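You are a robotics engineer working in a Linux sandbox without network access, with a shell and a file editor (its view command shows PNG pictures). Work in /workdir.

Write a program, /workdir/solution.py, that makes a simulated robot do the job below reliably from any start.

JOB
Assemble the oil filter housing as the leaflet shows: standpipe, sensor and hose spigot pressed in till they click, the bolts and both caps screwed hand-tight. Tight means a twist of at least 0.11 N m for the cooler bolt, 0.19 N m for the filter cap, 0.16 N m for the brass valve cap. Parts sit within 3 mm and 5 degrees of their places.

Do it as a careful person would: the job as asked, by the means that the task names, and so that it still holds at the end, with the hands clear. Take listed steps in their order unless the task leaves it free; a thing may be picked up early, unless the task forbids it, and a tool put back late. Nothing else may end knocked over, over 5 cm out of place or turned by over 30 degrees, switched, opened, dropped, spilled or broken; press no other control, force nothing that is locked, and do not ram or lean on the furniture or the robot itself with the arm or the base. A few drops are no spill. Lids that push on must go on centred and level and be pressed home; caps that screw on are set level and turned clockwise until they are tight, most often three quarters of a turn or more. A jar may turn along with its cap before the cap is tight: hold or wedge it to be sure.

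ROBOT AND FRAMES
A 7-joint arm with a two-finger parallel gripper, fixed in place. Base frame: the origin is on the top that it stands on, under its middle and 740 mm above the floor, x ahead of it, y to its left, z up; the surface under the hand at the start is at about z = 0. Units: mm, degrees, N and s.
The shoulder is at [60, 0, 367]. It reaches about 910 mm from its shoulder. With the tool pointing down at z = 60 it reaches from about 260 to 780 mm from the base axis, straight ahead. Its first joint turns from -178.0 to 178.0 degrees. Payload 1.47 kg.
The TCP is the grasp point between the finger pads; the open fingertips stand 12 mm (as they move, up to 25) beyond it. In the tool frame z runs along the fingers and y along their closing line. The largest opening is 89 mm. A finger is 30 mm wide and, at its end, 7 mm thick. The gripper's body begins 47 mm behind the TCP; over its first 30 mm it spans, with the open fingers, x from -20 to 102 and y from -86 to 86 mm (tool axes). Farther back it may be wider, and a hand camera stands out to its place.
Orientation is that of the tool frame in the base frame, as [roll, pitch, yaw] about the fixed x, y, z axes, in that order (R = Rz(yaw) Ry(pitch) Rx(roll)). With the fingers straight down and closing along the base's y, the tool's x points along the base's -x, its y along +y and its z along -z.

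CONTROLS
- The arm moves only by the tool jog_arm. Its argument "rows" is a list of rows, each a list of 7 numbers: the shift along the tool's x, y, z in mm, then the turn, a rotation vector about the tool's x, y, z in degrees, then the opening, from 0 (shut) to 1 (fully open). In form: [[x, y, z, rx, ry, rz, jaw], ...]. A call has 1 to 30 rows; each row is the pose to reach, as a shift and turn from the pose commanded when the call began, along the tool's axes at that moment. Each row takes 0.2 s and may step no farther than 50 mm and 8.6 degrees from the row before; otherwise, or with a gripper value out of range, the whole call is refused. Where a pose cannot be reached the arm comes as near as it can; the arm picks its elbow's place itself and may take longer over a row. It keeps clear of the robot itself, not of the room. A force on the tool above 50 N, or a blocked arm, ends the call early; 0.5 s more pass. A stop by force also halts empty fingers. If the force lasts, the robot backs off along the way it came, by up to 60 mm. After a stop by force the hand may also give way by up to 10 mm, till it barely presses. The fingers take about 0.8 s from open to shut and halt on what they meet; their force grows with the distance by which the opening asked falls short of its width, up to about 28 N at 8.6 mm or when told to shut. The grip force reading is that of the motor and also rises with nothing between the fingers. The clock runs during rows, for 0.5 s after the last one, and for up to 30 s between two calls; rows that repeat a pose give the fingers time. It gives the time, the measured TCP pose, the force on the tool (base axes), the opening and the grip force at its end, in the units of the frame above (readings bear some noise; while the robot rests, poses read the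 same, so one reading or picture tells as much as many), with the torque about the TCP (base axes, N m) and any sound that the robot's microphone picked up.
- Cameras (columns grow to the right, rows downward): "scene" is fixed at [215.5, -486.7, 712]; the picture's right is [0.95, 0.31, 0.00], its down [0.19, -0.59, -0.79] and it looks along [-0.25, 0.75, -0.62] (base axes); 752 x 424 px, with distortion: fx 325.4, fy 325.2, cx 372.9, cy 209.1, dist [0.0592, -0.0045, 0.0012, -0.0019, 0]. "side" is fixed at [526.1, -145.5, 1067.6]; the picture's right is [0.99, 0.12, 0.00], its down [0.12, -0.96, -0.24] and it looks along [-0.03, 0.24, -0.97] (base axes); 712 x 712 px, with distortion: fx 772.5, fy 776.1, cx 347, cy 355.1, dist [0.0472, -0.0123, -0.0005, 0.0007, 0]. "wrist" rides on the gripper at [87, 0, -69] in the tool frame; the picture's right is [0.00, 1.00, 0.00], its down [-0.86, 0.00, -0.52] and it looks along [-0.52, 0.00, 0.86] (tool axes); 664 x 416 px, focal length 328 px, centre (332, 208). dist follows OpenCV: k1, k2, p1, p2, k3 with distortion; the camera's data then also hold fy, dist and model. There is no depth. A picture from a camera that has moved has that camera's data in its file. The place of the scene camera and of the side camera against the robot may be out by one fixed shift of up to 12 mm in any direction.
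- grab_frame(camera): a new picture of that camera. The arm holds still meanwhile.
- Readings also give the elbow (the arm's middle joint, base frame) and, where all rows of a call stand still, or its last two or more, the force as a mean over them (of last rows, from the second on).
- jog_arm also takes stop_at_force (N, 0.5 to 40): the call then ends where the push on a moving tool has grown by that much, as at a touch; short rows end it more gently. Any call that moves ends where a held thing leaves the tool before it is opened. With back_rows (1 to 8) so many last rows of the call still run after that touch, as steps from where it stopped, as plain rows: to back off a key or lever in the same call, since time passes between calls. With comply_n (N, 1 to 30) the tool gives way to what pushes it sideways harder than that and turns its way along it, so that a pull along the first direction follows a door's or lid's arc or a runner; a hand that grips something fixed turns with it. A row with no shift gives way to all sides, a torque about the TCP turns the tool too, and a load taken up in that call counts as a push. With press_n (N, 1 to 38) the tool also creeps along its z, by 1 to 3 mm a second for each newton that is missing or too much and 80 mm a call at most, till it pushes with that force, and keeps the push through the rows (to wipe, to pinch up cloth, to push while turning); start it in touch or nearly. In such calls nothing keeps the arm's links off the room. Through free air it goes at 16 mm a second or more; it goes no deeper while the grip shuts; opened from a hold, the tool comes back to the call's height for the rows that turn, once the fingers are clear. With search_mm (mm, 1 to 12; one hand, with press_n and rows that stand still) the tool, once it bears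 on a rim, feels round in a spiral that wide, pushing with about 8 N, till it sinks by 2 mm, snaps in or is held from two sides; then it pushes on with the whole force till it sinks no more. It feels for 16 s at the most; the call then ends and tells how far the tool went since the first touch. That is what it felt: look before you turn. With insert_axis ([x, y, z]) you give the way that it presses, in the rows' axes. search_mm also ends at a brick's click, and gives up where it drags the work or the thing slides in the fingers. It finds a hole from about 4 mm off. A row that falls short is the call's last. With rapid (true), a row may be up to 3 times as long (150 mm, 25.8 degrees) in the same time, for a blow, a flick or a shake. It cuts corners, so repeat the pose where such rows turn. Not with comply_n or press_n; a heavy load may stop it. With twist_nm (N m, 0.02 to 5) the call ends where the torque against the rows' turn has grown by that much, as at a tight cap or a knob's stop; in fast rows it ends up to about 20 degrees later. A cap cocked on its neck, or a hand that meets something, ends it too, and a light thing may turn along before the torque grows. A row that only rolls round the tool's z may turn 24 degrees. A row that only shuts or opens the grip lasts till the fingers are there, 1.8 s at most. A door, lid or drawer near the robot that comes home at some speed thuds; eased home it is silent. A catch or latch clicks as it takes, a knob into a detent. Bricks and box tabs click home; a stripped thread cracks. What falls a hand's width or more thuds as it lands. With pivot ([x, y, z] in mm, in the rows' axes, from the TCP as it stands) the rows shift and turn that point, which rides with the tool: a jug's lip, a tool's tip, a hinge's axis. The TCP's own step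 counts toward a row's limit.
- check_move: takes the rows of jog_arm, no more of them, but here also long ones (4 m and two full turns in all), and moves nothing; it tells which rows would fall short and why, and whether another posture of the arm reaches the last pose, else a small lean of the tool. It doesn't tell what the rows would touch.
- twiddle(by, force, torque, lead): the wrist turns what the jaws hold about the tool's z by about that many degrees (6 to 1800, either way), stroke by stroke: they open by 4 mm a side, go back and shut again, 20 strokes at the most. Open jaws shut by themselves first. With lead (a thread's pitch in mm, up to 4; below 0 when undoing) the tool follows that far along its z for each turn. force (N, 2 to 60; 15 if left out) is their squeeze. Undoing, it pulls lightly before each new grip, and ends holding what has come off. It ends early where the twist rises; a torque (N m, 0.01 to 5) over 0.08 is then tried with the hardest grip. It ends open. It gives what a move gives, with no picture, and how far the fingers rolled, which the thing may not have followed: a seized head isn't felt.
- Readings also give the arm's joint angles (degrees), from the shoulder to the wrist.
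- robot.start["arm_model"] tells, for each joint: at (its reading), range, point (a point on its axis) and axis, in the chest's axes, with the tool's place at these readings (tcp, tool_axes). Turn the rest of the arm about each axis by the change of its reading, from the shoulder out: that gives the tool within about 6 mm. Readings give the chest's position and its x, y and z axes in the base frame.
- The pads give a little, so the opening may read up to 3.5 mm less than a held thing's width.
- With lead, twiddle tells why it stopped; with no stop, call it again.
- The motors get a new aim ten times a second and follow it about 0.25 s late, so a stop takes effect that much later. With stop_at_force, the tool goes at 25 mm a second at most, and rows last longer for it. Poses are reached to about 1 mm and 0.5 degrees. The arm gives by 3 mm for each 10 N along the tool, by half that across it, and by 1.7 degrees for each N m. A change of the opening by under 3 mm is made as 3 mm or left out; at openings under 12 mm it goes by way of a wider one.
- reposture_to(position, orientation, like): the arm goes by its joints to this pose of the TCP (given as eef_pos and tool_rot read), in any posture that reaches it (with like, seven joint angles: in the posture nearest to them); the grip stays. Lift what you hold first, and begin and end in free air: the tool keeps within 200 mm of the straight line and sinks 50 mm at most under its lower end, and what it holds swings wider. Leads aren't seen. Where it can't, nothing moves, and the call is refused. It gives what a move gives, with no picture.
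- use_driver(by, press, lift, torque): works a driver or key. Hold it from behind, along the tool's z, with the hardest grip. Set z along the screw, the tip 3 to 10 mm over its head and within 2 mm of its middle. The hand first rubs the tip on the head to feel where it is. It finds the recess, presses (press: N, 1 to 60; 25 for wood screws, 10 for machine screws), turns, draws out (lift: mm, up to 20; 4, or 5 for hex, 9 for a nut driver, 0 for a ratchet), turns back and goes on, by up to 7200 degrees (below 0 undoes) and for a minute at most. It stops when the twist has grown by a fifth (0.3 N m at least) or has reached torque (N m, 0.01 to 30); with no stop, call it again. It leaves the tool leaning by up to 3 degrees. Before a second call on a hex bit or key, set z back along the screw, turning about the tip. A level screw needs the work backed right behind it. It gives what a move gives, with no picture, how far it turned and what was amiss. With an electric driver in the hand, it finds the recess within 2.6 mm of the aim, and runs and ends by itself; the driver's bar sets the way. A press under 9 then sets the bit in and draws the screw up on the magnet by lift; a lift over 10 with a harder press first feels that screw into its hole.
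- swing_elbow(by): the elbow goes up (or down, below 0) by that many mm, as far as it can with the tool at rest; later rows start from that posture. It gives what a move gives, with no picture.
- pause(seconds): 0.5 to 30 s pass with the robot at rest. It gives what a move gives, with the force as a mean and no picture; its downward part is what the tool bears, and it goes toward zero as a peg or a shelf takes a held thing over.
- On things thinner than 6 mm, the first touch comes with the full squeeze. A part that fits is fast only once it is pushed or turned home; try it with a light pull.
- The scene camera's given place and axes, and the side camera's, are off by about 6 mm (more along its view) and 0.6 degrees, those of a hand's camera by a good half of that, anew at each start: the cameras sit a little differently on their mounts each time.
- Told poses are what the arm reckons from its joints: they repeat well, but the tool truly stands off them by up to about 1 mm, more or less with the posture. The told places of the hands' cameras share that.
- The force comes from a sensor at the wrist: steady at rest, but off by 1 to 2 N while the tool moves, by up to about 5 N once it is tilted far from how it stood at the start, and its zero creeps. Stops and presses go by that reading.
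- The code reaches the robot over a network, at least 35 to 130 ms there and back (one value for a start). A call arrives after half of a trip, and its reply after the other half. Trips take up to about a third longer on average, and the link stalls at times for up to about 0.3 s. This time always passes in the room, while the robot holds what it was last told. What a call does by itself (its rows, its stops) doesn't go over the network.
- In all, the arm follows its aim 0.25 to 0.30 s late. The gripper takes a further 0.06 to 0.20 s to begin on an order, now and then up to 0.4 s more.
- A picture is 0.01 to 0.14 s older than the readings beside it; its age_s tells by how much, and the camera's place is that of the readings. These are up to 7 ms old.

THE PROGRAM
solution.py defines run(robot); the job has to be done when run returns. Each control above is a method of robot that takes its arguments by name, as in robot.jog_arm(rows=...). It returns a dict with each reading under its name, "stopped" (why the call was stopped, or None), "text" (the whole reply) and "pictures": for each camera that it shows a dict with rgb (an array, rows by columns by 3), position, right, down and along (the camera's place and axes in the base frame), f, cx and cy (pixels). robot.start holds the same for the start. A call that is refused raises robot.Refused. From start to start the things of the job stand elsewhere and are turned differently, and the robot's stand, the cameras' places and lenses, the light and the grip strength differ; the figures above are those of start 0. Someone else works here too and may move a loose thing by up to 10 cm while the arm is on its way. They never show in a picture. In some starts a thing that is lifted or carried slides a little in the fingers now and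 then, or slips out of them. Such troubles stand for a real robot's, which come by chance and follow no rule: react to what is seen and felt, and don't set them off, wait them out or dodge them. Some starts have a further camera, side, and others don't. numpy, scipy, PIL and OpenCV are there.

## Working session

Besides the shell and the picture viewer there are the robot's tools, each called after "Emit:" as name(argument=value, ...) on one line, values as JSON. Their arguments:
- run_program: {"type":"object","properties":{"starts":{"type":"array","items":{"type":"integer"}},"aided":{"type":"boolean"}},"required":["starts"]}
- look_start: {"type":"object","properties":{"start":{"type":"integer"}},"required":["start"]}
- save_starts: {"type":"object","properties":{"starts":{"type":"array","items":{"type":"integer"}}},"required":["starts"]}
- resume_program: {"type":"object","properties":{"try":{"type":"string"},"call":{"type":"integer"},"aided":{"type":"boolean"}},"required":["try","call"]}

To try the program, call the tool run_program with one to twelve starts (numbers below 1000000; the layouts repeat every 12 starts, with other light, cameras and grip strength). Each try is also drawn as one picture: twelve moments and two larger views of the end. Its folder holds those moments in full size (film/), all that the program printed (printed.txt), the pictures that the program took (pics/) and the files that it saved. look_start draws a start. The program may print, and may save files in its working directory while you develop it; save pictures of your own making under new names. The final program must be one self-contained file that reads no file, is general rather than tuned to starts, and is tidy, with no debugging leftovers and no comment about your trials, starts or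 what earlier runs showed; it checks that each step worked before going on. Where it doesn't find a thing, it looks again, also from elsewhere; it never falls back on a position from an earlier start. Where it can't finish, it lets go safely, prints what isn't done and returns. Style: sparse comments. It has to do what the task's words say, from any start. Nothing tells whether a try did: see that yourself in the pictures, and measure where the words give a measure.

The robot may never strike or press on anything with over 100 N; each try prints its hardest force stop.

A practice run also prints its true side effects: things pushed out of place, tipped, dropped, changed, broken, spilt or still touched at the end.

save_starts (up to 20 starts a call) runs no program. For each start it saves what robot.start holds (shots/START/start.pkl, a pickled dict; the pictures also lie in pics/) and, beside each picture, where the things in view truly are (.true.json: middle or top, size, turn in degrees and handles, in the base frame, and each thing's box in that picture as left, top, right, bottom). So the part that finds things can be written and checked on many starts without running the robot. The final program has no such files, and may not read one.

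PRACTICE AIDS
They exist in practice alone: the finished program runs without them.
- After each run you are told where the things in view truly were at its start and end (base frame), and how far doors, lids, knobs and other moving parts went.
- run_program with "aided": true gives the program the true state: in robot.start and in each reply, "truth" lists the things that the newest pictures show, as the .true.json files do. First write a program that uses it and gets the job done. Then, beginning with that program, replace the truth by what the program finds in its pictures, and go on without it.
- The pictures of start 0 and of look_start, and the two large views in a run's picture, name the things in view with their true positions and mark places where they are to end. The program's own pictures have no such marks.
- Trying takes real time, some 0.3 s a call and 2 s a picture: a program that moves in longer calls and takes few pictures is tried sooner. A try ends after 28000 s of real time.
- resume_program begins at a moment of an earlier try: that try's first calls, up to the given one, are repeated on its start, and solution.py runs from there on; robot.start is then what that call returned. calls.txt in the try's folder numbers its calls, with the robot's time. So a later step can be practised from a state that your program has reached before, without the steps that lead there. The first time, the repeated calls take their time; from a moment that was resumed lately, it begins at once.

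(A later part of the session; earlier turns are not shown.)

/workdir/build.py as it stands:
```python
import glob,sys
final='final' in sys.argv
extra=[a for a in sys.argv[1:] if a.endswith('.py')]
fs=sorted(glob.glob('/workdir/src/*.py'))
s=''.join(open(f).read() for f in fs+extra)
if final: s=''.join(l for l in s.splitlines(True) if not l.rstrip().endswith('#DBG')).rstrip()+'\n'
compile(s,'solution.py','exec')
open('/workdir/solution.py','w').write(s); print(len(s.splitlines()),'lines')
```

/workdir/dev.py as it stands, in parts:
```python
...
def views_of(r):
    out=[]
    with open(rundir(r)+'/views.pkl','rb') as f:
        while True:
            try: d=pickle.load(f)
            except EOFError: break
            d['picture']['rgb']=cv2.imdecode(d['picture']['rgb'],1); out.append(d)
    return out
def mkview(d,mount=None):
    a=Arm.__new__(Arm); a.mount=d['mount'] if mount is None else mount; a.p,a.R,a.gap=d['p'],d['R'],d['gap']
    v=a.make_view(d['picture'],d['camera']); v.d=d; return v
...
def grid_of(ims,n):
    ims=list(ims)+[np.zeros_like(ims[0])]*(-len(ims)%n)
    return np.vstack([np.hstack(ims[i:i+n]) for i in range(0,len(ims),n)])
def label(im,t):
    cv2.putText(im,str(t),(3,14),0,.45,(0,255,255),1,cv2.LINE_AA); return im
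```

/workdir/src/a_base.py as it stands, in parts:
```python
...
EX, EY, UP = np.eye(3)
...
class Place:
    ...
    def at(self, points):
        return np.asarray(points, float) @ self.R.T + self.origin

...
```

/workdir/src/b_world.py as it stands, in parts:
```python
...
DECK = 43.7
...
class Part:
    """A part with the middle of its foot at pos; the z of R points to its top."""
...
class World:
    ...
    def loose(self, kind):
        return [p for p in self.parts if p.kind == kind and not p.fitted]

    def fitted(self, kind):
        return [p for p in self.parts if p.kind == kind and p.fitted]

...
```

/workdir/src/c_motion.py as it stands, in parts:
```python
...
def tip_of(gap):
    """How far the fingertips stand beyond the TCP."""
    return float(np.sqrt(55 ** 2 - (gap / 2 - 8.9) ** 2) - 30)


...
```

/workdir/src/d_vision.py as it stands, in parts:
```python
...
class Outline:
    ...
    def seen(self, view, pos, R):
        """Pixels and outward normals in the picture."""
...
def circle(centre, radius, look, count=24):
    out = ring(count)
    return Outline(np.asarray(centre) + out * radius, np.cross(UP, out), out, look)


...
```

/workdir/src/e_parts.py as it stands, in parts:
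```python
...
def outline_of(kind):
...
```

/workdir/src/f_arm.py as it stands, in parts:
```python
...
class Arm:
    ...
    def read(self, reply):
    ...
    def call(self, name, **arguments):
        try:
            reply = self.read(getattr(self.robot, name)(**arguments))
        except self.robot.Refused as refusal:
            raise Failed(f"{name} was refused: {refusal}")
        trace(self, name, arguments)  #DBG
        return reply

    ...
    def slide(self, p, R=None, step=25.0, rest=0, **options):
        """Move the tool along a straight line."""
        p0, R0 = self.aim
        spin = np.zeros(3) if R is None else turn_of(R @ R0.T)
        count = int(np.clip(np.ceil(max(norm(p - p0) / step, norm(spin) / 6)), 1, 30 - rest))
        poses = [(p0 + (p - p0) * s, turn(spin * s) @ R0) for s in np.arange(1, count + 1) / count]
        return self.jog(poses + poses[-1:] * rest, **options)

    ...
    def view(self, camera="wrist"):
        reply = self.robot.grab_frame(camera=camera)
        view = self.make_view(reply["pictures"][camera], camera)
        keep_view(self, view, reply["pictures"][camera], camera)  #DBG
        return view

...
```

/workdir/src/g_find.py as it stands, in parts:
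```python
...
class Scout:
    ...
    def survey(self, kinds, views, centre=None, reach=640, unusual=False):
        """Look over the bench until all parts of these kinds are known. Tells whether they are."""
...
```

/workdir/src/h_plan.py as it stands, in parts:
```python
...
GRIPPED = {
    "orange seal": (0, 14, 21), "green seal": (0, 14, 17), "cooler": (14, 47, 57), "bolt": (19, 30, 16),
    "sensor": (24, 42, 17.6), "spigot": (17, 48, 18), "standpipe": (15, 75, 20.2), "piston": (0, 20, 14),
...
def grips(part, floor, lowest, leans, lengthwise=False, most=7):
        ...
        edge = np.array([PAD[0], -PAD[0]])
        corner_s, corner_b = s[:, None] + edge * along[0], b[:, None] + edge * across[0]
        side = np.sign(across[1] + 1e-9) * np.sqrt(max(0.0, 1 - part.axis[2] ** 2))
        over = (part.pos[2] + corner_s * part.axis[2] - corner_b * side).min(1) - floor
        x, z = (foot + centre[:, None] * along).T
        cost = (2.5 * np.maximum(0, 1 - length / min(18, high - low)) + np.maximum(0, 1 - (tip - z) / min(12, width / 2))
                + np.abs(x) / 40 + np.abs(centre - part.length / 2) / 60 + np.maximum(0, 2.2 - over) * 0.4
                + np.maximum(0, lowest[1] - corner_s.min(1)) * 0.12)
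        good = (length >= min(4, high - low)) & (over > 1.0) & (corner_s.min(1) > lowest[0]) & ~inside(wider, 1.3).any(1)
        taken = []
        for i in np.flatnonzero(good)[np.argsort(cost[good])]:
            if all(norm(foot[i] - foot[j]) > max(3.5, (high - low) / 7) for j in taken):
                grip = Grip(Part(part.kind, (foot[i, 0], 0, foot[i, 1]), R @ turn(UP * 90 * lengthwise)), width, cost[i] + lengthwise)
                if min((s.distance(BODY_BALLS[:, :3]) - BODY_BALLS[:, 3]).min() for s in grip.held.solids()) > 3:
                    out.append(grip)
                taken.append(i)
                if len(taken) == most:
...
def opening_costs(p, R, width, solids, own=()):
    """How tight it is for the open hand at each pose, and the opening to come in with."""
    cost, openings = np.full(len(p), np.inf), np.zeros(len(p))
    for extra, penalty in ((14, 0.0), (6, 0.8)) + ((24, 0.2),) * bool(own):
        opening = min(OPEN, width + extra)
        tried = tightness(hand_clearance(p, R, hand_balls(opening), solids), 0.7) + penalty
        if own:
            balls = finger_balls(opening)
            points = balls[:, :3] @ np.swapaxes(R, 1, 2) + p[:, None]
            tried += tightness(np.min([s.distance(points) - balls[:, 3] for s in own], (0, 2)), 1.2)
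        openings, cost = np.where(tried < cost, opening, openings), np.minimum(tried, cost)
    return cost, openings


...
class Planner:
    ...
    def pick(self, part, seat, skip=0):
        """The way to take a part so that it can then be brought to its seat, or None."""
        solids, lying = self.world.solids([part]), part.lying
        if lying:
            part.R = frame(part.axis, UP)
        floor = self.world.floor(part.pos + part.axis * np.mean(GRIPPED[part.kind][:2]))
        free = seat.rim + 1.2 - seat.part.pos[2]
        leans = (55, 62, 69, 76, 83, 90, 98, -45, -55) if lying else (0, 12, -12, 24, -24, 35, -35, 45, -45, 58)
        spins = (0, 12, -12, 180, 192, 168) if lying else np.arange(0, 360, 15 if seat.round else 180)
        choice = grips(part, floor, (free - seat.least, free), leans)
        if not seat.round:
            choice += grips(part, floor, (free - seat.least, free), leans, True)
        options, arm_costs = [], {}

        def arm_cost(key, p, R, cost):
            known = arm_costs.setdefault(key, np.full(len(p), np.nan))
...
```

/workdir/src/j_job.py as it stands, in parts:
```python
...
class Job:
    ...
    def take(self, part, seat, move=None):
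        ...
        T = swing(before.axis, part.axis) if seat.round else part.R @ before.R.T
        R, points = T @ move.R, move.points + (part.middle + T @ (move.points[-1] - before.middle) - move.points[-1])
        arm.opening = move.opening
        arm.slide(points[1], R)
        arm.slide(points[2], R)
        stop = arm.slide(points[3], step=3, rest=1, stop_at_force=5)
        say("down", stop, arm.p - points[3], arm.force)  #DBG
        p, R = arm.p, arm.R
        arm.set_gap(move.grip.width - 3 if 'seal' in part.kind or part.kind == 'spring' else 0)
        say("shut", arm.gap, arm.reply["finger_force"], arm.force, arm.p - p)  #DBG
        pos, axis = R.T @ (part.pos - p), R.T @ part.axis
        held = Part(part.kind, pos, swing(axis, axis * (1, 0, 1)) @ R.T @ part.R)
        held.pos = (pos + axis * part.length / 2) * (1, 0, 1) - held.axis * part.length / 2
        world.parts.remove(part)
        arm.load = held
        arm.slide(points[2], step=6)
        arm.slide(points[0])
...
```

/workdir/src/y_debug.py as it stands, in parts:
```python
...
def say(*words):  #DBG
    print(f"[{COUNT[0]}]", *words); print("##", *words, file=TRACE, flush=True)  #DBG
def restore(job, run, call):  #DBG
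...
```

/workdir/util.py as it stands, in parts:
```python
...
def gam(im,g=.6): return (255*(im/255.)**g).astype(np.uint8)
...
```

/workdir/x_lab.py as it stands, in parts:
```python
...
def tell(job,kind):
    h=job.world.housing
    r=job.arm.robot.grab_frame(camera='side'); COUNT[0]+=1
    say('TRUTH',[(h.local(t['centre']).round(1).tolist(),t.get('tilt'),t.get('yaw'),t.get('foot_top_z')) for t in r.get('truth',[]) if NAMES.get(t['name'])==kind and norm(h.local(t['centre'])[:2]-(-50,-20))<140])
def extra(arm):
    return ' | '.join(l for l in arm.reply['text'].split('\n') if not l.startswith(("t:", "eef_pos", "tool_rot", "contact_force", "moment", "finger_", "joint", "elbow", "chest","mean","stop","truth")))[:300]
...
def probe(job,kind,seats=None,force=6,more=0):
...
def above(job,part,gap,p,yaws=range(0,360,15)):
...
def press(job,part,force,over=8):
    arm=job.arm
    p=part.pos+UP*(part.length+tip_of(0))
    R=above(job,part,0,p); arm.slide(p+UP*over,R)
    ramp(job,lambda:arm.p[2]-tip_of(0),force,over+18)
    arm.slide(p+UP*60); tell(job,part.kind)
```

Emit:
resume_program(try="013_start17", call=43, aided=true)

```text
start 17: the program ran to its end; ended at 266 s after 161 calls; force stops 1, the hardest at 50 N; side effects: none; picture: runs/015_start17/film.png
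truly, at the start (base frame, mm): large orange seal middle [517.0, 197.0, 33.0], turned 0.0 degrees; small green seal middle [625.0, 197.0, 33.0], turned 0.0 degrees; small green seal middle [679.0, 197.0, 33.0], turned 0.0 degrees; large orange seal middle [571.0, 197.0, 33.0], turned 0.0 degrees; new oil cooler middle [-43.0, 356.0, 24.0], turned 145.0 degrees; oil filter middle [361.0, 421.0, 36.0], turned -143.0 degrees; valve piston middle [517.0, 301.0, 35.0], turned 0.0 degrees; valve spring middle [679.0, 301.0, 31.0], turned 0.0 degrees; cooler bolt middle [512.0, 134.0, 7.0], turned 81.0 degrees; cooler bolt middle [291.0, 129.0, 9.0], turned 172.0 degrees; cooler bolt middle [473.0, 415.0, 9.0], turned 97.0 degrees; cooler bolt middle [551.0, 426.0, 9.0], turned -143.0 degrees; white standpipe middle [498.0, 88.0, 13.0], turned -171.0 degrees; filter cap middle [223.0, 378.0, 31.0], turned 144.0 degrees; brass valve cap middle [625.0, 353.0, 48.0], turned 0.0 degrees; oil pressure sensor middle [716.0, 148.0, 11.0], turned 83.0 degrees
truly, at the end (base frame, mm): large orange seal middle [323.0, 265.0, 45.0], turned 45.0 degrees; small green seal middle [387.0, 265.0, 45.0], turned 105.0 degrees; small green seal middle [679.0, 197.0, 33.0], turned 0.0 degrees; large orange seal middle [387.0, 305.0, 45.0], turned -37.0 degrees; new oil cooler middle [-43.0, 356.0, 24.0], turned 145.0 degrees; oil filter middle [361.0, 421.0, 36.0], turned -143.0 degrees; valve piston middle [517.0, 301.0, 35.0], turned 0.0 degrees; valve spring middle [679.0, 301.0, 31.0], turned 0.0 degrees; cooler bolt middle [512.0, 134.0, 7.0], turned 81.0 degrees; cooler bolt middle [291.0, 129.0, 9.0], turned 172.0 degrees; cooler bolt middle [473.0, 415.0, 9.0], turned 97.0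 degrees; cooler bolt middle [551.0, 426.0, 9.0], turned -143.0 degrees; white standpipe middle [498.0, 88.0, 13.0], turned -171.0 degrees; filter cap middle [223.0, 378.0, 31.0], turned 144.0 degrees; brass valve cap middle [625.0, 353.0, 48.0], turned 0.0 degrees; oil pressure sensor middle [716.0, 148.0, 11.0], turned 83.0 degrees
[58] housing shift [ 0.25  0.15 -0.14  0.01] (1.0, 0.6161971830985915)
[67] ramp 46.9:-0/0 45.8:-0/1 44.7:0/1 44.7:3/1 43.7:3/1 43.3:3/1 42.1:3/1 41.2:3/0
[67] insert orange seal foot [-31.1  -18.97  41.2 ] F [ 0.  -0.4  3.1] gap 19.2
[72] TRUTH [([-32.0, -19.8, 48.0], 1, 45.0, [40.0, 55.0])]
[87] ramp 55.7:0/0 54.8:1/1 54.8:3/1 54.6:6/3 54.5:8/3 53.4:9/3 52.6:9/3 52.4:11/4 51.3:11/4 50.6:10/4 49.9:11/5 51.1:4/1 STOP
[89] TRUTH [([-32.0, -19.8, 45.0], 0, 45.0, [38.0, 52.0])]
[93] refit orange seal 0.92 [0.23 0.29 0.  ] 0.0
[93]    -> [571.36 196.7   33.  ] rise 90.0 0.92 1
[96] down None [-0.56  0.41  0.42] [-0.1 -0.3  0.4]
[97] shut 19.2 4.1 [-0.1 -0.2  0.8] [0.  0.  0.2]
[99] lifted 19.2 [-0.2 -0.5  0. ]
[99] grip lean 0 held [ 0.65 -0.   30.9 ]
[104] in hand [ 1.11  0.31 -0.2  -1.93] (0.9501699805259705, 0.265625)
[104] housing shift [ 0.1  -0.34 -0.04  0.09] (1.0, 0.8028169014084507)
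[114] ramp 46.8:0/1 45.9:0/1 45.1:0/1 44.0:-0/0 43.0:0/1 42.9:3/2 42.2:3/2 41.6:3/1 40.6:4/0
[114] insert orange seal foot [32.39 20.29 40.6 ] F [-0.2 -0.4  3.8] gap 18.8
[119] TRUTH [([-32.0, -19.8, 45.0], 0, 45.0, [38.0, 52.0]), ([32.0, 20.2, 48.0], 0, -37.0, [41.0, 55.0])]
[145] ramp 56.1:1/0 55.2:3/1 55.1:3/1 54.9:5/2 54.5:7/2 54.2:9/2 53.8:10/4 52.7:10/4 52.3:11/3 52.0:11/3 50.2:10/3 49.9:10/3 49.1:10/3 48.9:14/4 48.2:16/5 47.8:19/7 47.6:19/6 47.4:21/7 47.2:24/9 47.2:26/10 47.2:26/10 47.0:29/11 46.8:31/12
[147] TRUTH [([-32.0, -19.8, 45.0], 0, 45.0, [38.0, 52.0]), ([32.0, 20.2, 45.0], 0, -37.0, [38.0, 52.0])]
[151] refit green seal 0.93 [ 0.3  -0.54  0.  ] 0.0
[151]    -> [625.01 196.16  33.  ] rise 90.0 0.93 1
[154] down None [-0.11  0.04  0.1 ] [-0.2 -0.5  0.2]
[155] shut 15.6 6.1 [-0.1 -0.4  0.5] [0. 0. 0.]
[157] lifted 15.6 [-0.3 -0.3  0.4]
[157] grip lean 0 held [-0.02 -0.   30.6 ]
[162] in hand [ 0.06  0.05  0.41 -0.59] (0.9094679355621338, 0.2542372881355932)
[162] housing shift [ 0.6   0.4  -0.04 -0.03] (0.9890912995822188, 0.4859154929577465)
[171] ramp 46.9:0/0 45.8:0/0 44.8:-0/1 43.4:0/1 42.7:0/0 42.7:3/1 42.5:5/2 41.4:5/1
[171] insert green seal foot [ 33.1  -19.02  41.4 ] F [-0.8 -1.   5.4] gap 15.6
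[176] TRUTH [([32.0, -19.8, 49.0], 0, 105.0, [42.0, 56.0])]
[202] ramp 55.8:2/0 55.8:3/1 55.6:5/2 55.1:7/3 54.8:8/3 54.8:11/4 54.8:13/5 54.3:15/6 53.8:15/6 52.7:16/6 52.6:18/8 51.7:19/8 50.8:19/8 50.0:16/7 50.0:23/9 49.7:21/7 49.5:21/8 49.0:30/11 48.5:26/10 48.2:29/11 48.2:30/11 48.0:32/12 47.9:34/13
[204] TRUTH [([32.0, -19.8, 45.0], 0, 105.0, [38.0, 52.0])]
```

```bash
cd /workdir; tail -2 runs/015_start17/calls.txt; grep -E '^87 ' runs/015_start17/trace.txt | cut -c1-400; python3 - <<'E'
p='/workdir/src/j_job.py'; s=open(p).read()
s=s.replace("move.grip.width - 3 if 'seal' in part.kind or part.kind == 'spring' else 0","move.grip.width - 3 if part.kind == 'spring' else 0")
open(p,'w').write(s)
E
cat > x_e1.py <<'E'
def twid(job,part,top,**k):
    arm=job.arm
    R=above(job,part,k.pop('gap'),np.array([*part.pos[:2],top]))
    arm.view()
    stop=arm.slide(np.array([*part.pos[:2],top+8]),R); stop=arm.slide(np.array([*part.pos[:2],top]),R,step=2,stop_at_force=5)
    for i in range(k.pop('n',2)):
        arm.call('twiddle',**k); say('twiddle',stop,arm.p,arm.gap,arm.reply['stopped'],extra(arm)); tell(job,part.kind)
    arm.aim=(arm.p,arm.R); arm.opening=arm.gap
    arm.slide(arm.p+UP*60)
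def run(robot):
    job=Job(robot); world=job.world; restore(job,'015',204)
    world.parts.remove(world.loose('green seal')[0]); job.scout.survey(['green seal'],[],world.rack.at([108,0,0]),100)
    p=probe(job,'green seal',force=30,more=10)
    p=probe(job,'cooler',force=15,more=4)
    p=probe(job,'bolt',force=4,more=4)
    press(job,p,5,12)
E
python3 build.py x_lab.py x_e1.py
```

```text
203 265.4 s jog_arm
204 265.5 s grab_frame
87 128.7 jog_arm (array([-0., -0.,  1.,  0.,  0.,  0.,  0.]), 3) {} p [323.5 264.6  75.4] F [-0.3 -0.6  4.4] M [0.06, 0.0, -0.02] gap 0.0 22.6 stopped in row 3: the force on the tool passed its limit at 50 N (the readings are from after the stop); the c mean force: [-4.41, -3.64, 14.46]
2069 lines
```

Emit:
resume_program(try="015_start17", call=204, aided=true)

```text
start 17: the program ran to its end; ended at 438 s after 141 calls; force stops 0; side effects: none; picture: runs/016_start17/film.png
truly, at the start (base frame, mm): large orange seal middle [517.0, 197.0, 33.0], turned 0.0 degrees; small green seal middle [625.0, 197.0, 33.0], turned 0.0 degrees; small green seal middle [679.0, 197.0, 33.0], turned 0.0 degrees; large orange seal middle [571.0, 197.0, 33.0], turned 0.0 degrees; new oil cooler middle [-43.0, 356.0, 24.0], turned 145.0 degrees; oil filter middle [361.0, 421.0, 36.0], turned -143.0 degrees; valve piston middle [517.0, 301.0, 35.0], turned 0.0 degrees; valve spring middle [679.0, 301.0, 31.0], turned 0.0 degrees; cooler bolt middle [512.0, 134.0, 7.0], turned 81.0 degrees; cooler bolt middle [291.0, 129.0, 9.0], turned 172.0 degrees; cooler bolt middle [473.0, 415.0, 9.0], turned 97.0 degrees; cooler bolt middle [551.0, 426.0, 9.0], turned -143.0 degrees; white standpipe middle [498.0, 88.0, 13.0], turned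 -171.0 degrees; filter cap middle [223.0, 378.0, 31.0], turned 144.0 degrees; brass valve cap middle [625.0, 353.0, 48.0], turned 0.0 degrees; oil pressure sensor middle [716.0, 148.0, 11.0], turned 83.0 degrees
truly, at the end (base frame, mm): small green seal middle [626.0, 198.0, 33.0], turned 0.0 degrees; new oil cooler middle [355.0, 285.0, 68.0], turned 180.0 degrees; oil filter middle [361.0, 421.0, 36.0], turned -143.0 degrees; valve piston middle [517.0, 301.0, 35.0], turned 0.0 degrees; valve spring middle [679.0, 301.0, 31.0], turned 0.0 degrees; cooler bolt middle [265.0, 308.0, 59.0], turned 72.0 degrees; cooler bolt middle [291.0, 129.0, 9.0], turned 172.0 degrees; cooler bolt middle [473.0, 415.0, 9.0], turned 97.0 degrees; cooler bolt middle [551.0, 426.0, 9.0], turned -143.0 degrees; white standpipe middle [498.0, 88.0, 13.0], turned -171.0 degrees; filter cap middle [223.0, 378.0, 31.0], turned 144.0 degrees; brass valve cap middle [625.0, 353.0, 48.0], turned 0.0 degrees; oil pressure sensor middle [716.0, 148.0, 11.0], turned 83.0 degrees; hose spigot middle [397.0, 132.0, 12.0], turned 8.0 degrees; oil housing leaflet middle [208.0, 605.0, 133.0], turned 1.0 degrees; housing parts holder middle [598.0, 275.0, 13.0], turned 0.0 degrees
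[211] refit green seal 0.91 [-0.1  -0.26  0.  ] 0.0
[211]    -> [679.11 197.27  33.  ] rise 90.0 0.92 2
[214] down None [-0.31  0.12  0.  ] [ 0.  -0.4  0.3]
[215] shut 0.0 22.9 [-0.1 -0.3  0.3] [0. 0. 0.]
[217] lifted 0.0 [-0.3 -0.4  0.3]
[217] grip lean 0 held [-0.13 -0.   30.5 ]
[223] in hand [0. 0. 0. 0.] (0.0, 0.0)
[223] housing shift [ 0.63 -0.01  0.07 -0.06] (0.942760455706888, 0.426056338028169)
[243] ramp 47.1:0/0 45.9:0/1 44.8:0/0 43.9:0/1 43.1:1/1 41.9:0/1 40.9:0/1 40.0:0/1 39.0:0/1 38.2:1/1 38.2:3/2 38.2:6/2 38.2:9/4 38.2:11/5 38.2:14/6 38.2:16/7 38.2:19/8 38.2:22/9 38.1:24/10
[243] insert green seal foot [-31.02  20.25  38.1 ] F [-6.4 -7.7 24.2] gap 0.0
[248] TRUTH [([32.0, -19.8, 45.0], 0, 105.0, [38.0, 52.0])]
[253] refit cooler 0.85 [ 0.34 -0.16  0.  ] 0.0
[253]    -> [-43.78 356.2   23.51] rise 89.8 0.85 1
[256] down None [ 0.11  0.19 -0.1 ] [0.2 0.  0.4]
[257] shut 56.8 28.0 [-0.4 -0.5  0.4] [ 0.1 -0.3  0.1]
[259] lifted 56.8 [ 0.  -0.4 -4.5]
[259] grip lean 0 held [ 0.06  0.   33.29]
[265] in hand [ 0.58  0.24 -0.48  0.4 ] (0.7767298221588135, 0.6785714285714286)
[265] housing shift [-0.41  0.17 -0.    0.01] (1.0, 0.11267605633802817)
[280] ramp 52.6:-4/0 51.9:-4/0 51.2:-2/1 49.6:-4/1 49.2:-4/1 47.7:-4/1 46.9:-3/2 45.6:-4/1 45.3:-4/1 44.6:-2/0 44.4:-1/0 44.3:4/1 44.2:7/1 43.8:7/2
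[280] insert cooler foot [ 0.3   0.79 43.81] F [-1.  -2.1  7.1] gap 56.8
[285] TRUTH [([0.0, 0.2, 68.0], 0, 180.0, [44.0, 91.0])]
[288] refit bolt 0.84 [ 0.28  0.57 -0.01] 0.8
[288]    -> [511.81 134.61   6.84] rise 11.5 0.84 1
[293] refit bolt 0.87 [ 0.04 -0.18 -0.01] 1.0
[293]    -> [511.84 134.44   6.5 ] rise 11.8 0.84 2
[296] down None [ 0.39 -0.19 -0.23] [ 0.4 -0.1  0.7]
[297] shut 15.2 28.0 [ 0.4 -0.6  2.8] [0.  0.2 0.5]
[299] lifted 13.2 [ 0.5 -0.6 -0.5]
[299] grip lean 55 held [21.14  0.   38.18]
[306] in hand [0. 0. 0. 0.] (0.1664743423461914, 0.6181818181818182)
[306] housing shift [0. 0. 0. 0.] (0.0, 0.0)
[311] ramp 55.4:0/0 55.5:0/0 55.2:3/1 55.2:6/2
[311] insert bolt foot [-66.08  28.56  55.25] F [-1.8 -1.3  6.4] gap 13.2
[316] TRUTH [([-90.0, 23.2, 59.0], 180, 72.0, [44.0, 74.0]), ([-63.9, -155.8, 9.0], 90, 172.0, [0.0, 17.0])]
[343] ramp 74.8:0/0 73.7:0/0 72.7:0/0 71.8:0/0 70.9:0/0 69.8:1/0 68.7:0/0 67.9:0/0 66.7:0/1 65.8:0/0 64.6:0/0 63.7:0/0 62.6:0/0 61.7:1/0 60.7:0/0 59.6:0/0 58.7:0/0 57.8:0/1 56.5:0/1 55.5:0/1 55.1:2/1 55.1:3/1 55.1:6/2
[345] TRUTH [([-90.0, 23.2, 59.0], 180, 72.0, [44.0, 74.0]), ([-63.9, -155.8, 9.0], 90, 172.0, [0.0, 17.0])]
```

```bash
cd /workdir; cat > show.py <<'E'
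exec(open('/workdir/dev.py').read())
D=views_of(sys.argv[1]); want=[int(a) for a in sys.argv[2:]]
ims=[]
for d in D:
    if want and d['call'] not in want: continue
    v=mkview(d); im=gam(v.rgb[:,:,::-1].copy(),.7)
    if d['load']:
        k,p,R=d['load']; pos=d['p']+d['R']@p; R=d['R']@R
        px,_=outline_of(k)(v,pos,R).seen(v,pos,R)
        for u in px: cv2.circle(im,(int(u[0]),int(u[1])),0,(0,255,0),-1)
    ims.append(label(im,d['call']))
cv2.imwrite('/tmp/s.png',grid_of(ims,2))
E
python3 show.py 016 288 293 306 315; sed -n '/^289 /,/^312 /p' runs/016_start17/trace.txt | cut -c1-200
```

```text
289 371.9 jog_arm (array([0.  , 0.  , 0.  , 0.  , 0.  , 0.  , 0.63]), 3) {} p [511.7 133.8 123.3] F [-0.3 -0.3  0.4] M [0.05, -0.04, -0.01] gap 56.4 0.0  mean force: [0.02, -0.33, 0.61]
290 373.7 repostu dev 1 {} p [515.9 134.  115. ] F [ 0.3 -0.6  0.6] M [0.09, 0.05, -0.04] gap 56.4 0.0  
291 375.5 repostu dev 0 {} p [530.1 126.8 115. ] F [ 0.3 -0.4  0.5] M [0.03, 0.03, -0.02] gap 56.4 0.0  
292 376.3 jog_arm (array([ 0.  ,  0.  , -0.  , -0.  , -0.  , -0.  ,  0.63]), 1) {} p [530.  126.7 114.8] F [ 0.3 -0.4  0.5] M [0.04, 0.02, -0.03] gap 56.4 0.1  mean force: [0.28, -0.4, 0.43]
293 picture 8 wrist
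## refit bolt 0.87 [ 0.04 -0.18 -0.01] 1.0
##    -> [511.84 134.44   6.5 ] rise 11.8 0.84 2
294 377.5 jog_arm (array([-15.3 ,   0.18,  35.23,   0.44,  -0.31,  -0.63,   0.34]), 2) {} p [529.7 126.9  77.2] F [ 0.5 -0.4  0.6] M [0.03, 0.05, -0.02] gap 30.4 0.0  
295 378.5 jog_arm (array([-15.05,   0.1 ,  35.07,   0.  ,   0.  ,   0.  ,   0.34]), 2) {} p [530.2 127.2  38.3] F [ 0.5 -0.6  0.5] M [0.06, 0.04, -0.04] gap 30.4 0.0  
296 380.0 jog_arm (array([-3.15,  0.02,  7.35,  0.  ,  0.  ,  0.  ,  0.34]), 4) {'stop_at_force': 5} p [530.1 126.8  30.2] F [ 0.4 -0.1  0.7] M [0.0, 0.04, 0.0] gap 30.4 0.1  
## down None [ 0.39 -0.19 -0.23] [ 0.4 -0.1  0.7]
297 381.6 jog_arm (array([0., 0., 0., 0., 0., 0., 0.]), 3) {} p [530.1 127.   30.7] F [ 0.4 -0.6  2.8] M [0.02, 0.1, 0.0] gap 15.2 28.0  mean force: [0.38, -0.45, 1.72]
## shut 15.2 28.0 [ 0.4 -0.6  2.8] [0.  0.2 0.5]
298 382.6 jog_arm (array([ 3.15, -0.02, -7.35,  0.  ,  0.  ,  0.  ,  0.  ]), 2) {} p [529.4 127.5  38.6] F [0.4 0.  0.3] M [0.0, 0.04, -0.01] gap 13.2 27.9  
299 384.1 jog_arm (array([ 30.09,  -0.21, -70.15,   0.  ,   0.  ,   0.  ,   0.  ]), 4) {} p [528.9 126.6 114.5] F [ 0.5 -0.6 -0.5] M [0.08, 0.12, -0.02] gap 13.2 27.3  
## lifted 13.2 [ 0.5 -0.6 -0.5]
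## grip lean 55 held [21.14  0.   38.18]
300 386.0 repostu dev 1 {} p [410.4 211.9 124.9] F [ 0.3 -0.5  0.2] M [0.09, 0.04, -0.04] gap 13.2 27.9  
301 387.8 repostu dev 1 {} p [314.2 286.7 160.6] F [ 0.1 -0.4  0.2] M [0.04, 0.06, 0.02] gap 13.2 27.6  
302 389.1 repostu dev 1 {} p [270.2 312.2 138.9] F [ 0.1 -0.6  0.5] M [0.05, 0.1, 0.06] gap 13.2 27.9  
303 389.9 jog_arm (array([-0., -0.,  0.,  0.,  0., -0.,  0.]), 1) {} p [270.2 312.4 138.8] F [ 0.  -0.5  0.3] M [0.05, 0.06, 0.05] gap 13.2 27.5  mean force: [0.06, -0.69, 0.39]
304 390.7 jog_arm (array([15.92,  0.  , 11.14,  0.  ,  0.  ,  0.  ,  0.  ]), 1) {} p [269.7 312.8 119.6] F [-0.1 -0.3  0.4] M [0.02, 0.04, 0.03] gap 13.2 27.8  
305 391.8 jog_arm (array([15.92,  0.  , 11.14,  0.  ,  0.  , -0.  ,  0.  ]), 2) {} p [269.7 312.9  99.9] F [ 0.1 -0.6  0.6] M [0.04, 0.1, 0.06] gap 13.2 27.1  
306 picture 9 wrist
## in hand [0. 0. 0. 0.] (0.1664743423461914, 0.6181818181818182)
## housing shift [0. 0. 0. 0.] (0.0, 0.0)
307 392.8 jog_arm (array([ 3.28,  0.  ,  2.29, -0.  ,  0.  ,  0.  ,  0.  ]), 1) {} p [269.3 312.8  95.5] F [ 0.1 -0.3  0.4] M [0.02, 0.09, 0.02] gap 13.2 27.5  
308 394.0 jog_arm (array([0.82, 0.  , 0.57, 0.  , 0.  , 0.  , 0.  ]), 3) {} p [269.6 313.   94.6] F [ 0.  -0.4  0.3] M [0.03, 0.06, 0.05] gap 13.2 27.4  mean force: [0.06, -0.23, 0.28]
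309 395.2 jog_arm (array([0.82, 0.  , 0.57, 0.  , 0.  , 0.  , 0.  ]), 3) {} p [269.6 313.   94.7] F [-0.1 -0.2  0.2] M [0.01, 0.06, 0.02] gap 13.2 27.8  mean force: [0.11, -0.27, 0.24]
310 396.4 jog_arm (array([0.82, 0.  , 0.57, 0.  , 0.  , 0.  , 0.  ]), 3) {} p [269.6 313.1  94.4] F [-0.3 -0.7  2.8] M [0.0, -0.02, 0.03] gap 13.2 27.5  mean force: [-0.3, -0.8, 2.79]
311 397.7 jog_arm (array([0.82, 0.  , 0.57, 0.  , 0.  , 0.  , 0.  ]), 3) {} p [269.6 313.2  94.4] F [-1.8 -1.3  6.4] M [0.0, -0.02, 0.03] gap 13.2 27.5  mean force: [-1.89, -1.15, 6.24]
## ramp 55.4:0/0 55.5:0/0 55.2:3/1 55.2:6/2
## insert bolt foot [-66.08  28.56  55.25] F [-1.8 -1.3  6.4] gap 13.2
312 399.8 jog_arm (array([0.  , 0.  , 0.  , 0.  , 0.  , 0.  , 0.27]), 3) {} p [269.5 313.1  94.3] F [ 0.1 -0.3  0.2] M [0.01, 0.04, 0.03] gap 24.0 0.1  mean force: [-0.01, -0.42, 0.24]
```

View /tmp/s.png

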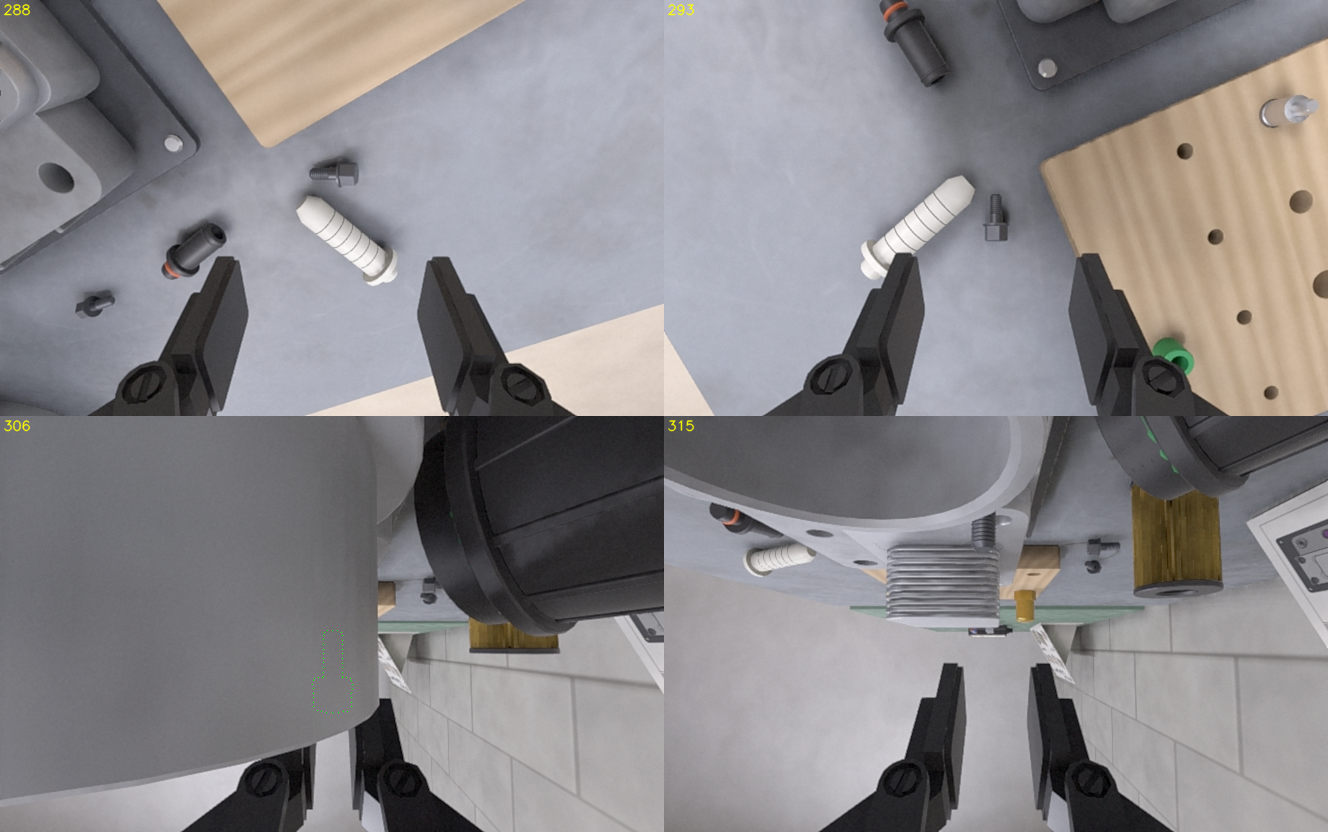

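```bash
cd /workdir; python3 - <<'E'
p='/workdir/src/h_plan.py'; s=open(p).read()
s=s.replace('"bolt": (19, 30, 16)','"bolt": (20, 30, 14)')
s=s.replace("good = (length >= min(4, high - low))","good = (length >= 7)")
s=s.replace("(55, 62, 69, 76, 83, 90, 98, -45, -55)","(48, 55, 62, 69, 76, 83, 90, 98)")
s=s.replace("((14, 0.0), (6, 0.8))","((16, 0.0), (8, 0.8))")
open(p,'w').write(s)
E
cat > x_e1.py <<'E'
def twid(job,part,top,**k):
    arm=job.arm
    R=above(job,part,k.pop('gap'),np.array([*part.pos[:2],top]))
    arm.view()
    stop=arm.slide(np.array([*part.pos[:2],top+8]),R); stop=arm.slide(np.array([*part.pos[:2],top]),R,step=2,stop_at_force=5)
    for i in range(k.pop('n',2)):
        arm.call('twiddle',**k); say('twiddle',stop,arm.p,arm.gap,arm.reply['stopped'],extra(arm)); tell(job,part.kind)
    arm.aim=(arm.p,arm.R); arm.opening=arm.gap
    arm.slide(arm.p+UP*60)
def run(robot):
    job=Job(robot); world=job.world; restore(job,'016',285)
    world.parts.append(Part('cooler',world.housing.at((0,0,DECK)),world.housing.R)); world.parts[-1].fitted=True
    p=probe(job,'bolt',force=4,more=4)
    press(job,p,5,12)
E
python3 build.py x_lab.py x_e1.py
```

```text
2067 lines
```

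Emit:
resume_program(try="016_start17", call=285, aided=true)

```text
start 17: the program ran to its end; ended at 431 s after 53 calls; force stops 0; side effects: none; picture: runs/017_start17/film.png
truly, at the start (base frame, mm): large orange seal middle [517.0, 197.0, 33.0], turned 0.0 degrees; small green seal middle [625.0, 197.0, 33.0], turned 0.0 degrees; small green seal middle [679.0, 197.0, 33.0], turned 0.0 degrees; large orange seal middle [571.0, 197.0, 33.0], turned 0.0 degrees; new oil cooler middle [-43.0, 356.0, 24.0], turned 145.0 degrees; oil filter middle [361.0, 421.0, 36.0], turned -143.0 degrees; valve piston middle [517.0, 301.0, 35.0], turned 0.0 degrees; valve spring middle [679.0, 301.0, 31.0], turned 0.0 degrees; cooler bolt middle [512.0, 134.0, 7.0], turned 81.0 degrees; cooler bolt middle [291.0, 129.0, 9.0], turned 172.0 degrees; cooler bolt middle [473.0, 415.0, 9.0], turned 97.0 degrees; cooler bolt middle [551.0, 426.0, 9.0], turned -143.0 degrees; white standpipe middle [498.0, 88.0, 13.0], turned -171.0 degrees; filter cap middle [223.0, 378.0, 31.0], turned 144.0 degrees; brass valve cap middle [625.0, 353.0, 48.0], turned 0.0 degrees; oil pressure sensor middle [716.0, 148.0, 11.0], turned 83.0 degrees
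truly, at the end (base frame, mm): small green seal middle [626.0, 198.0, 33.0], turned 0.0 degrees; new oil cooler middle [355.0, 285.0, 68.0], turned 179.0 degrees; oil filter middle [361.0, 421.0, 36.0], turned -143.0 degrees; valve piston middle [517.0, 301.0, 35.0], turned 0.0 degrees; valve spring middle [679.0, 301.0, 31.0], turned 0.0 degrees; cooler bolt middle [421.0, 313.0, 59.0], turned -97.0 degrees; cooler bolt middle [291.0, 129.0, 9.0], turned 172.0 degrees; cooler bolt middle [473.0, 415.0, 9.0], turned 97.0 degrees; cooler bolt middle [551.0, 426.0, 9.0], turned -143.0 degrees; white standpipe middle [498.0, 88.0, 13.0], turned -171.0 degrees; filter cap middle [223.0, 378.0, 31.0], turned 144.0 degrees; brass valve cap middle [625.0, 353.0, 48.0], turned 0.0 degrees; oil pressure sensor middle [716.0, 148.0, 11.0], turned 83.0 degrees; hose spigot middle [397.0, 132.0, 12.0], turned 8.0 degrees; housing parts holder middle [598.0, 275.0, 13.0], turned 0.0 degrees; oil housing leaflet middle [208.0, 605.0, 133.0], turned 1.0 degrees
[288] refit bolt 0.85 [ 0.58  0.58 -0.02] 1.4
[288]    -> [512.11 134.62   6.84] rise 11.5 0.85 1
[292] refit bolt 0.91 [-0.48 -0.16 -0.02] 2.0
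[292]    -> [511.76 134.48   6.28] rise 15.4 0.85 2
[295] down None [ 0.51  0.02 -0.4 ] [ 0.3 -0.3  0.7]
[296] shut 13.2 27.6 [ 0.6 -0.6  1.4] [0.1 0.  0.3]
[298] lifted 13.2 [ 0.2 -0.6  0.8]
[298] grip lean 83 held [-38.1    0.    25.12]
[306] in hand [-0.9   0.03 -0.11  4.15] (0.8277648687362671, 0.37142857142857144)
[306] housing shift [0. 0. 0. 0.] (0.0, 0.0)
[323] ramp 55.6:0/1 54.6:0/0 53.6:1/0 52.5:2/0 51.5:1/1 50.3:1/1 49.4:0/1 48.4:0/0 47.4:0/0 46.3:0/0 45.1:1/0 44.0:0/0 44.0:0/1 42.7:-1/1 42.7:3/1 42.7:6/2
[323] insert bolt foot [66.31 28.29 42.72] F [-0.5 -2.2  5.7] gap 12.8
[328] TRUTH [([66.0, 28.2, 59.0], 0, -97.0, [44.0, 74.0]), ([-63.9, -155.8, 9.0], 90, 172.0, [0.0, 17.0])]
[336] ramp 75.1:0/0 73.8:0/0 73.6:3/1 73.6:6/2
[338] TRUTH [([66.0, 28.2, 59.0], 0, -97.0, [44.0, 74.0]), ([-63.9, -155.8, 9.0], 90, 172.0, [0.0, 17.0])]
```

```bash
cd /workdir; python3 - <<'E'
s=open('/workdir/x_e1.py').read()
a=s[:s.index('def run')]
open('/workdir/x_lab.py','a').write(a)
E
cat > x_e1.py <<'E'
def run(robot):
    job=Job(robot); world=job.world; restore(job,'017',338)
    p=world.fitted('bolt')[0]; p.pos[2]=44
    twid(job,p,65.5+tip_of(14),gap=26,by=360,lead=1.25,force=15,torque=0.15,n=6)
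E
python3 build.py x_lab.py x_e1.py
```

```text
2066 lines
```

Emit:
resume_program(try="017_start17", call=338, aided=true)

```text
start 17: the program ran to its end; ended at 596 s after 18 calls; force stops 0; side effects: none; picture: runs/018_start17/film.png
truly, at the start (base frame, mm): large orange seal middle [517.0, 197.0, 33.0], turned 0.0 degrees; small green seal middle [625.0, 197.0, 33.0], turned 0.0 degrees; small green seal middle [679.0, 197.0, 33.0], turned 0.0 degrees; large orange seal middle [571.0, 197.0, 33.0], turned 0.0 degrees; new oil cooler middle [-43.0, 356.0, 24.0], turned 145.0 degrees; oil filter middle [361.0, 421.0, 36.0], turned -143.0 degrees; valve piston middle [517.0, 301.0, 35.0], turned 0.0 degrees; valve spring middle [679.0, 301.0, 31.0], turned 0.0 degrees; cooler bolt middle [512.0, 134.0, 7.0], turned 81.0 degrees; cooler bolt middle [291.0, 129.0, 9.0], turned 172.0 degrees; cooler bolt middle [473.0, 415.0, 9.0], turned 97.0 degrees; cooler bolt middle [551.0, 426.0, 9.0], turned -143.0 degrees; white standpipe middle [498.0, 88.0, 13.0], turned -171.0 degrees; filter cap middle [223.0, 378.0, 31.0], turned 144.0 degrees; brass valve cap middle [625.0, 353.0, 48.0], turned 0.0 degrees; oil pressure sensor middle [716.0, 148.0, 11.0], turned 83.0 degrees
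truly, at the end (base frame, mm): small green seal middle [626.0, 198.0, 33.0], turned 0.0 degrees; new oil cooler middle [355.0, 285.0, 68.0], turned 179.0 degrees; oil filter middle [361.0, 421.0, 36.0], turned -143.0 degrees; valve piston middle [517.0, 301.0, 35.0], turned 0.0 degrees; valve spring middle [679.0, 301.0, 31.0], turned 0.0 degrees; cooler bolt middle [421.0, 313.0, 51.0], turned -92.0 degrees; cooler bolt middle [291.0, 129.0, 9.0], turned 172.0 degrees; cooler bolt middle [473.0, 415.0, 9.0], turned 97.0 degrees; cooler bolt middle [551.0, 426.0, 9.0], turned -143.0 degrees; white standpipe middle [498.0, 88.0, 13.0], turned -171.0 degrees; filter cap middle [223.0, 378.0, 31.0], turned 144.0 degrees; brass valve cap middle [625.0, 353.0, 48.0], turned 0.0 degrees; oil pressure sensor middle [716.0, 148.0, 11.0], turned 83.0 degrees; hose spigot middle [397.0, 132.0, 12.0], turned 8.0 degrees; housing parts holder middle [598.0, 275.0, 13.0], turned 0.0 degrees; oil housing leaflet middle [208.0, 605.0, 133.0], turned 1.0 degrees
[344] twiddle None [421.9 313.2  89.3] 20.8 None fingers rolled: 360.0 | strokes: 3
[345] TRUTH [([66.0, 28.2, 57.0], 0, -91.0, [42.0, 72.0]), ([-63.9, -155.8, 9.0], 90, 172.0, [0.0, 17.0])]
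[346] twiddle None [421.  313.4  88.1] 20.0 None fingers rolled: 360.0 | strokes: 4
[347] TRUTH [([66.0, 28.2, 56.0], 0, -91.0, [41.0, 71.0]), ([-63.9, -155.8, 9.0], 90, 172.0, [0.0, 17.0])]
[348] twiddle None [421.5 313.5  86.8] 20.0 None fingers rolled: 360.0 | strokes: 4
[349] TRUTH [([66.0, 28.2, 55.0], 0, -91.0, [40.0, 70.0]), ([-63.9, -155.8, 9.0], 90, 172.0, [0.0, 17.0])]
[350] twiddle None [421.2 313.5  84.9] 20.0 None fingers rolled: 360.0 | strokes: 4
[351] TRUTH [([66.0, 28.2, 54.0], 0, -92.0, [39.0, 69.0]), ([-63.9, -155.8, 9.0], 90, 172.0, [0.0, 17.0])]
[352] twiddle None [421.6 313.6  83.9] 20.0 None fingers rolled: 360.0 | strokes: 4
[353] TRUTH [([66.0, 28.2, 52.0], 0, -92.0, [37.0, 67.0]), ([-63.9, -155.8, 9.0], 90, 172.0, [0.0, 17.0])]
[354] twiddle None [421.  313.8  82.2] 20.0 None fingers rolled: 360.0 | strokes: 4
[355] TRUTH [([66.0, 28.2, 51.0], 0, -92.0, [36.0, 66.0]), ([-63.9, -155.8, 9.0], 90, 172.0, [0.0, 17.0])]
```

```bash
cd /workdir; cat > x_e1.py <<'E'
def run(robot):
    job=Job(robot); world=job.world; restore(job,'018',355); arm=job.arm
    for i in range(2):
        arm.call('twiddle',by=1000,lead=1.25,force=15,torque=0.15); say('twiddle',arm.p,arm.gap,arm.reply['stopped'],extra(arm),[k for k in arm.reply]); tell(job,'bolt')
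    arm.aim=(arm.p,arm.R); arm.opening=arm.gap
    arm.slide(arm.p+UP*60)
    for kind in ('sensor','spigot','standpipe'):
        try: p=probe(job,kind,force=5,more=2)
        except StopIteration: say('no plan',kind); continue
        press(job,p,40,12)
E
python3 build.py x_lab.py x_e1.py
```

```text
2072 lines
```

Emit:
resume_program(try="018_start17", call=355, aided=true)

```text
start 17: the program ran to its end; ended at 843 s after 189 calls; force stops 1, the hardest at 60 N; side effects: none; picture: runs/019_start17/film.png
truly, at the start (base frame, mm): large orange seal middle [517.0, 197.0, 33.0], turned 0.0 degrees; small green seal middle [625.0, 197.0, 33.0], turned 0.0 degrees; small green seal middle [679.0, 197.0, 33.0], turned 0.0 degrees; large orange seal middle [571.0, 197.0, 33.0], turned 0.0 degrees; new oil cooler middle [-43.0, 356.0, 24.0], turned 145.0 degrees; oil filter middle [361.0, 421.0, 36.0], turned -143.0 degrees; valve piston middle [517.0, 301.0, 35.0], turned 0.0 degrees; valve spring middle [679.0, 301.0, 31.0], turned 0.0 degrees; cooler bolt middle [512.0, 134.0, 7.0], turned 81.0 degrees; cooler bolt middle [291.0, 129.0, 9.0], turned 172.0 degrees; cooler bolt middle [473.0, 415.0, 9.0], turned 97.0 degrees; cooler bolt middle [551.0, 426.0, 9.0], turned -143.0 degrees; white standpipe middle [498.0, 88.0, 13.0], turned -171.0 degrees; filter cap middle [223.0, 378.0, 31.0], turned 144.0 degrees; brass valve cap middle [625.0, 353.0, 48.0], turned 0.0 degrees; oil pressure sensor middle [716.0, 148.0, 11.0], turned 83.0 degrees
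truly, at the end (base frame, mm): small green seal middle [626.0, 198.0, 33.0], turned 0.0 degrees; new oil cooler middle [355.0, 285.0, 68.0], turned 180.0 degrees; oil filter middle [361.0, 421.0, 36.0], turned -143.0 degrees; valve piston middle [517.0, 301.0, 35.0], turned 0.0 degrees; valve spring middle [679.0, 301.0, 31.0], turned 0.0 degrees; cooler bolt middle [421.0, 313.0, 51.0], turned -105.0 degrees; cooler bolt middle [291.0, 129.0, 9.0], turned 172.0 degrees; cooler bolt middle [473.0, 415.0, 9.0], turned 97.0 degrees; cooler bolt middle [551.0, 426.0, 9.0], turned -143.0 degrees; white standpipe middle [495.0, 98.0, 13.0], turned -173.0 degrees; filter cap middle [223.0, 378.0, 31.0], turned 144.0 degrees; brass valve cap middle [625.0, 353.0, 48.0], turned 0.0 degrees; oil pressure sensor middle [716.0, 148.0, 11.0], turned 83.0 degrees; hose spigot middle [398.0, 217.0, 56.0], turned -41.0 degrees; oil housing leaflet middle [208.0, 605.0, 133.0], turned 1.0 degrees; housing parts holder middle [598.0, 275.0, 13.0], turned 0.0 degrees
3] 1.1
[362]    -> [396.23 132.07  11.31] rise -8.1 0.92 1
[366] refit spigot 0.94 [ 0.5   0.67 -0.07] 0.7
[366]    -> [395.91 132.58  10.27] rise -8.4 0.92 2
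[369] down None [-0.22  0.31  0.2 ] [ 0.3 -0.4  0. ]
[370] shut 17.2 27.8 [ 0.3 -0.4  0.1] [0. 0. 0.]
[372] lifted 17.2 [ 0.  -0.2 -0.3]
[372] grip lean 83 held [-38.83   0.    26.96]
[379] in hand [ 0.42  0.16  0.19 -3.94] (0.6760119795799255, 0.28378378378378377)
[379] housing shift [-0.23  0.01 -0.34  0.05] (0.9697794012121252, 0.13028169014084506)
[397] ramp 47.2:-0/1 46.2:0/1 44.9:0/1 44.1:-0/1 43.2:0/1 41.9:0/1 41.0:0/1 40.1:0/1 38.9:0/0 37.8:0/0 36.7:0/0 35.6:-0/0 34.7:0/0 33.9:2/1 32.9:2/2 32.6:4/2 32.5:7/2
[397] insert spigot foot [ 42.64 -67.24  32.51] F [-2.4  0.1  6.7] gap 17.2
[402] TRUTH [([43.1, -67.8, 57.0], 0, -41.0, [32.0, 81.0])]
[430] ramp 88.6:0/0 87.7:-0/0 86.6:0/1 85.6:0/0 84.9:0/0 83.4:0/0 82.5:0/0 81.6:0/1 81.5:3/1 81.3:5/1 81.3:5/1 81.2:10/3 81.2:10/3 81.1:12/3 81.2:14/4 81.2:17/5 81.1:19/5 81.1:21/5 80.9:23/7 80.9:25/6 80.8:28/7 80.8:31/9 80.8:33/10 80.4:0/0 STOP heard: snap
[432] TRUTH [([43.1, -67.8, 56.0], 0, -41.0, [31.0, 80.0])]
[435] refit standpipe 0.9 [0.27 0.14 0.16] 0.1
[435]    -> [497.66  87.71  11.89] rise -4.5 0.9 1
[439] refit standpipe 0.82 [-0.33  0.14  0.17] 0.1
[439]    -> [497.5   87.72  11.77] rise -5.0 0.86 2
[442] down None [0.36 0.2  0.06] [-0.6 -0.4 -0.1]
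[443] shut 19.6 28.4 [-0.5 -0.3 -0.2] [0.  0.1 0. ]
[445] lifted 0.0 [-0.6 -0.8  0. ]
[445] grip lean 83 held [-67.11   0.    29.13]
[453] in hand [0. 0. 0. 0.] (0.45780640840530396, 0.10126582278481013)
[453] housing shift [0. 0. 0. 0.] (0.0, 0.0)
[501] ramp 77.7:0/1 76.7:-0/1 75.7:0/1 74.5:0/1 73.6:0/0 72.5:0/0 71.6:0/0 70.6:0/1 69.5:1/1 68.2:1/1 67.3:0/1 66.2:0/1 65.2:-0/0 64.3:0/1 63.4:0/0 62.0:0/0 61.1:0/0 60.0:0/1 60.0:0/1 58.8:0/0 58.0:0/0 56.7:0/1 55.6:0/1 54.6:0/1 53.6:-0/1 52.4:-0/0 51.4:-0/1 50.6:0/1 49.4:0/0 48.3:0/1 47.4:0/1 46.3:0/1 45.3:0/1 44.4:0/1 43.3:0/1 42.2:0/1 41.3:0/1 40.0:0/1 39.2:0/1 38.0:0/1 37.1:0/1 36.1:0/1 34.8:0/1 34.2:0/1 33.0:0/1 33.1:0/1 31.5:1/1
[501] insert standpipe foot [-143.77   -1.02   31.54] F [ 0.  -0.8  0.6] gap 0.0
[506] TRUTH []
[542] ramp 128.7:0/1 127.5:0/1 126.6:0/1 125.4:0/1 124.4:0/1 123.2:-0/1 122.4:0/1 121.3:0/1 120.2:0/1 120.3:-0/1 118.9:-0/1 117.8:0/1 116.8:0/1 115.8:0/1 114.7:0/0 113.6:-0/1 112.7:0/1 111.7:0/1 110.7:0/1 109.7:0/1 108.6:0/1 107.6:0/1 106.5:0/1 105.3:-0/1 104.4:0/1 103.5:0/1 102.5:0/1 101.4:0/1 100.4:0/1 99.4:-0/1
[544] TRUTH []
```

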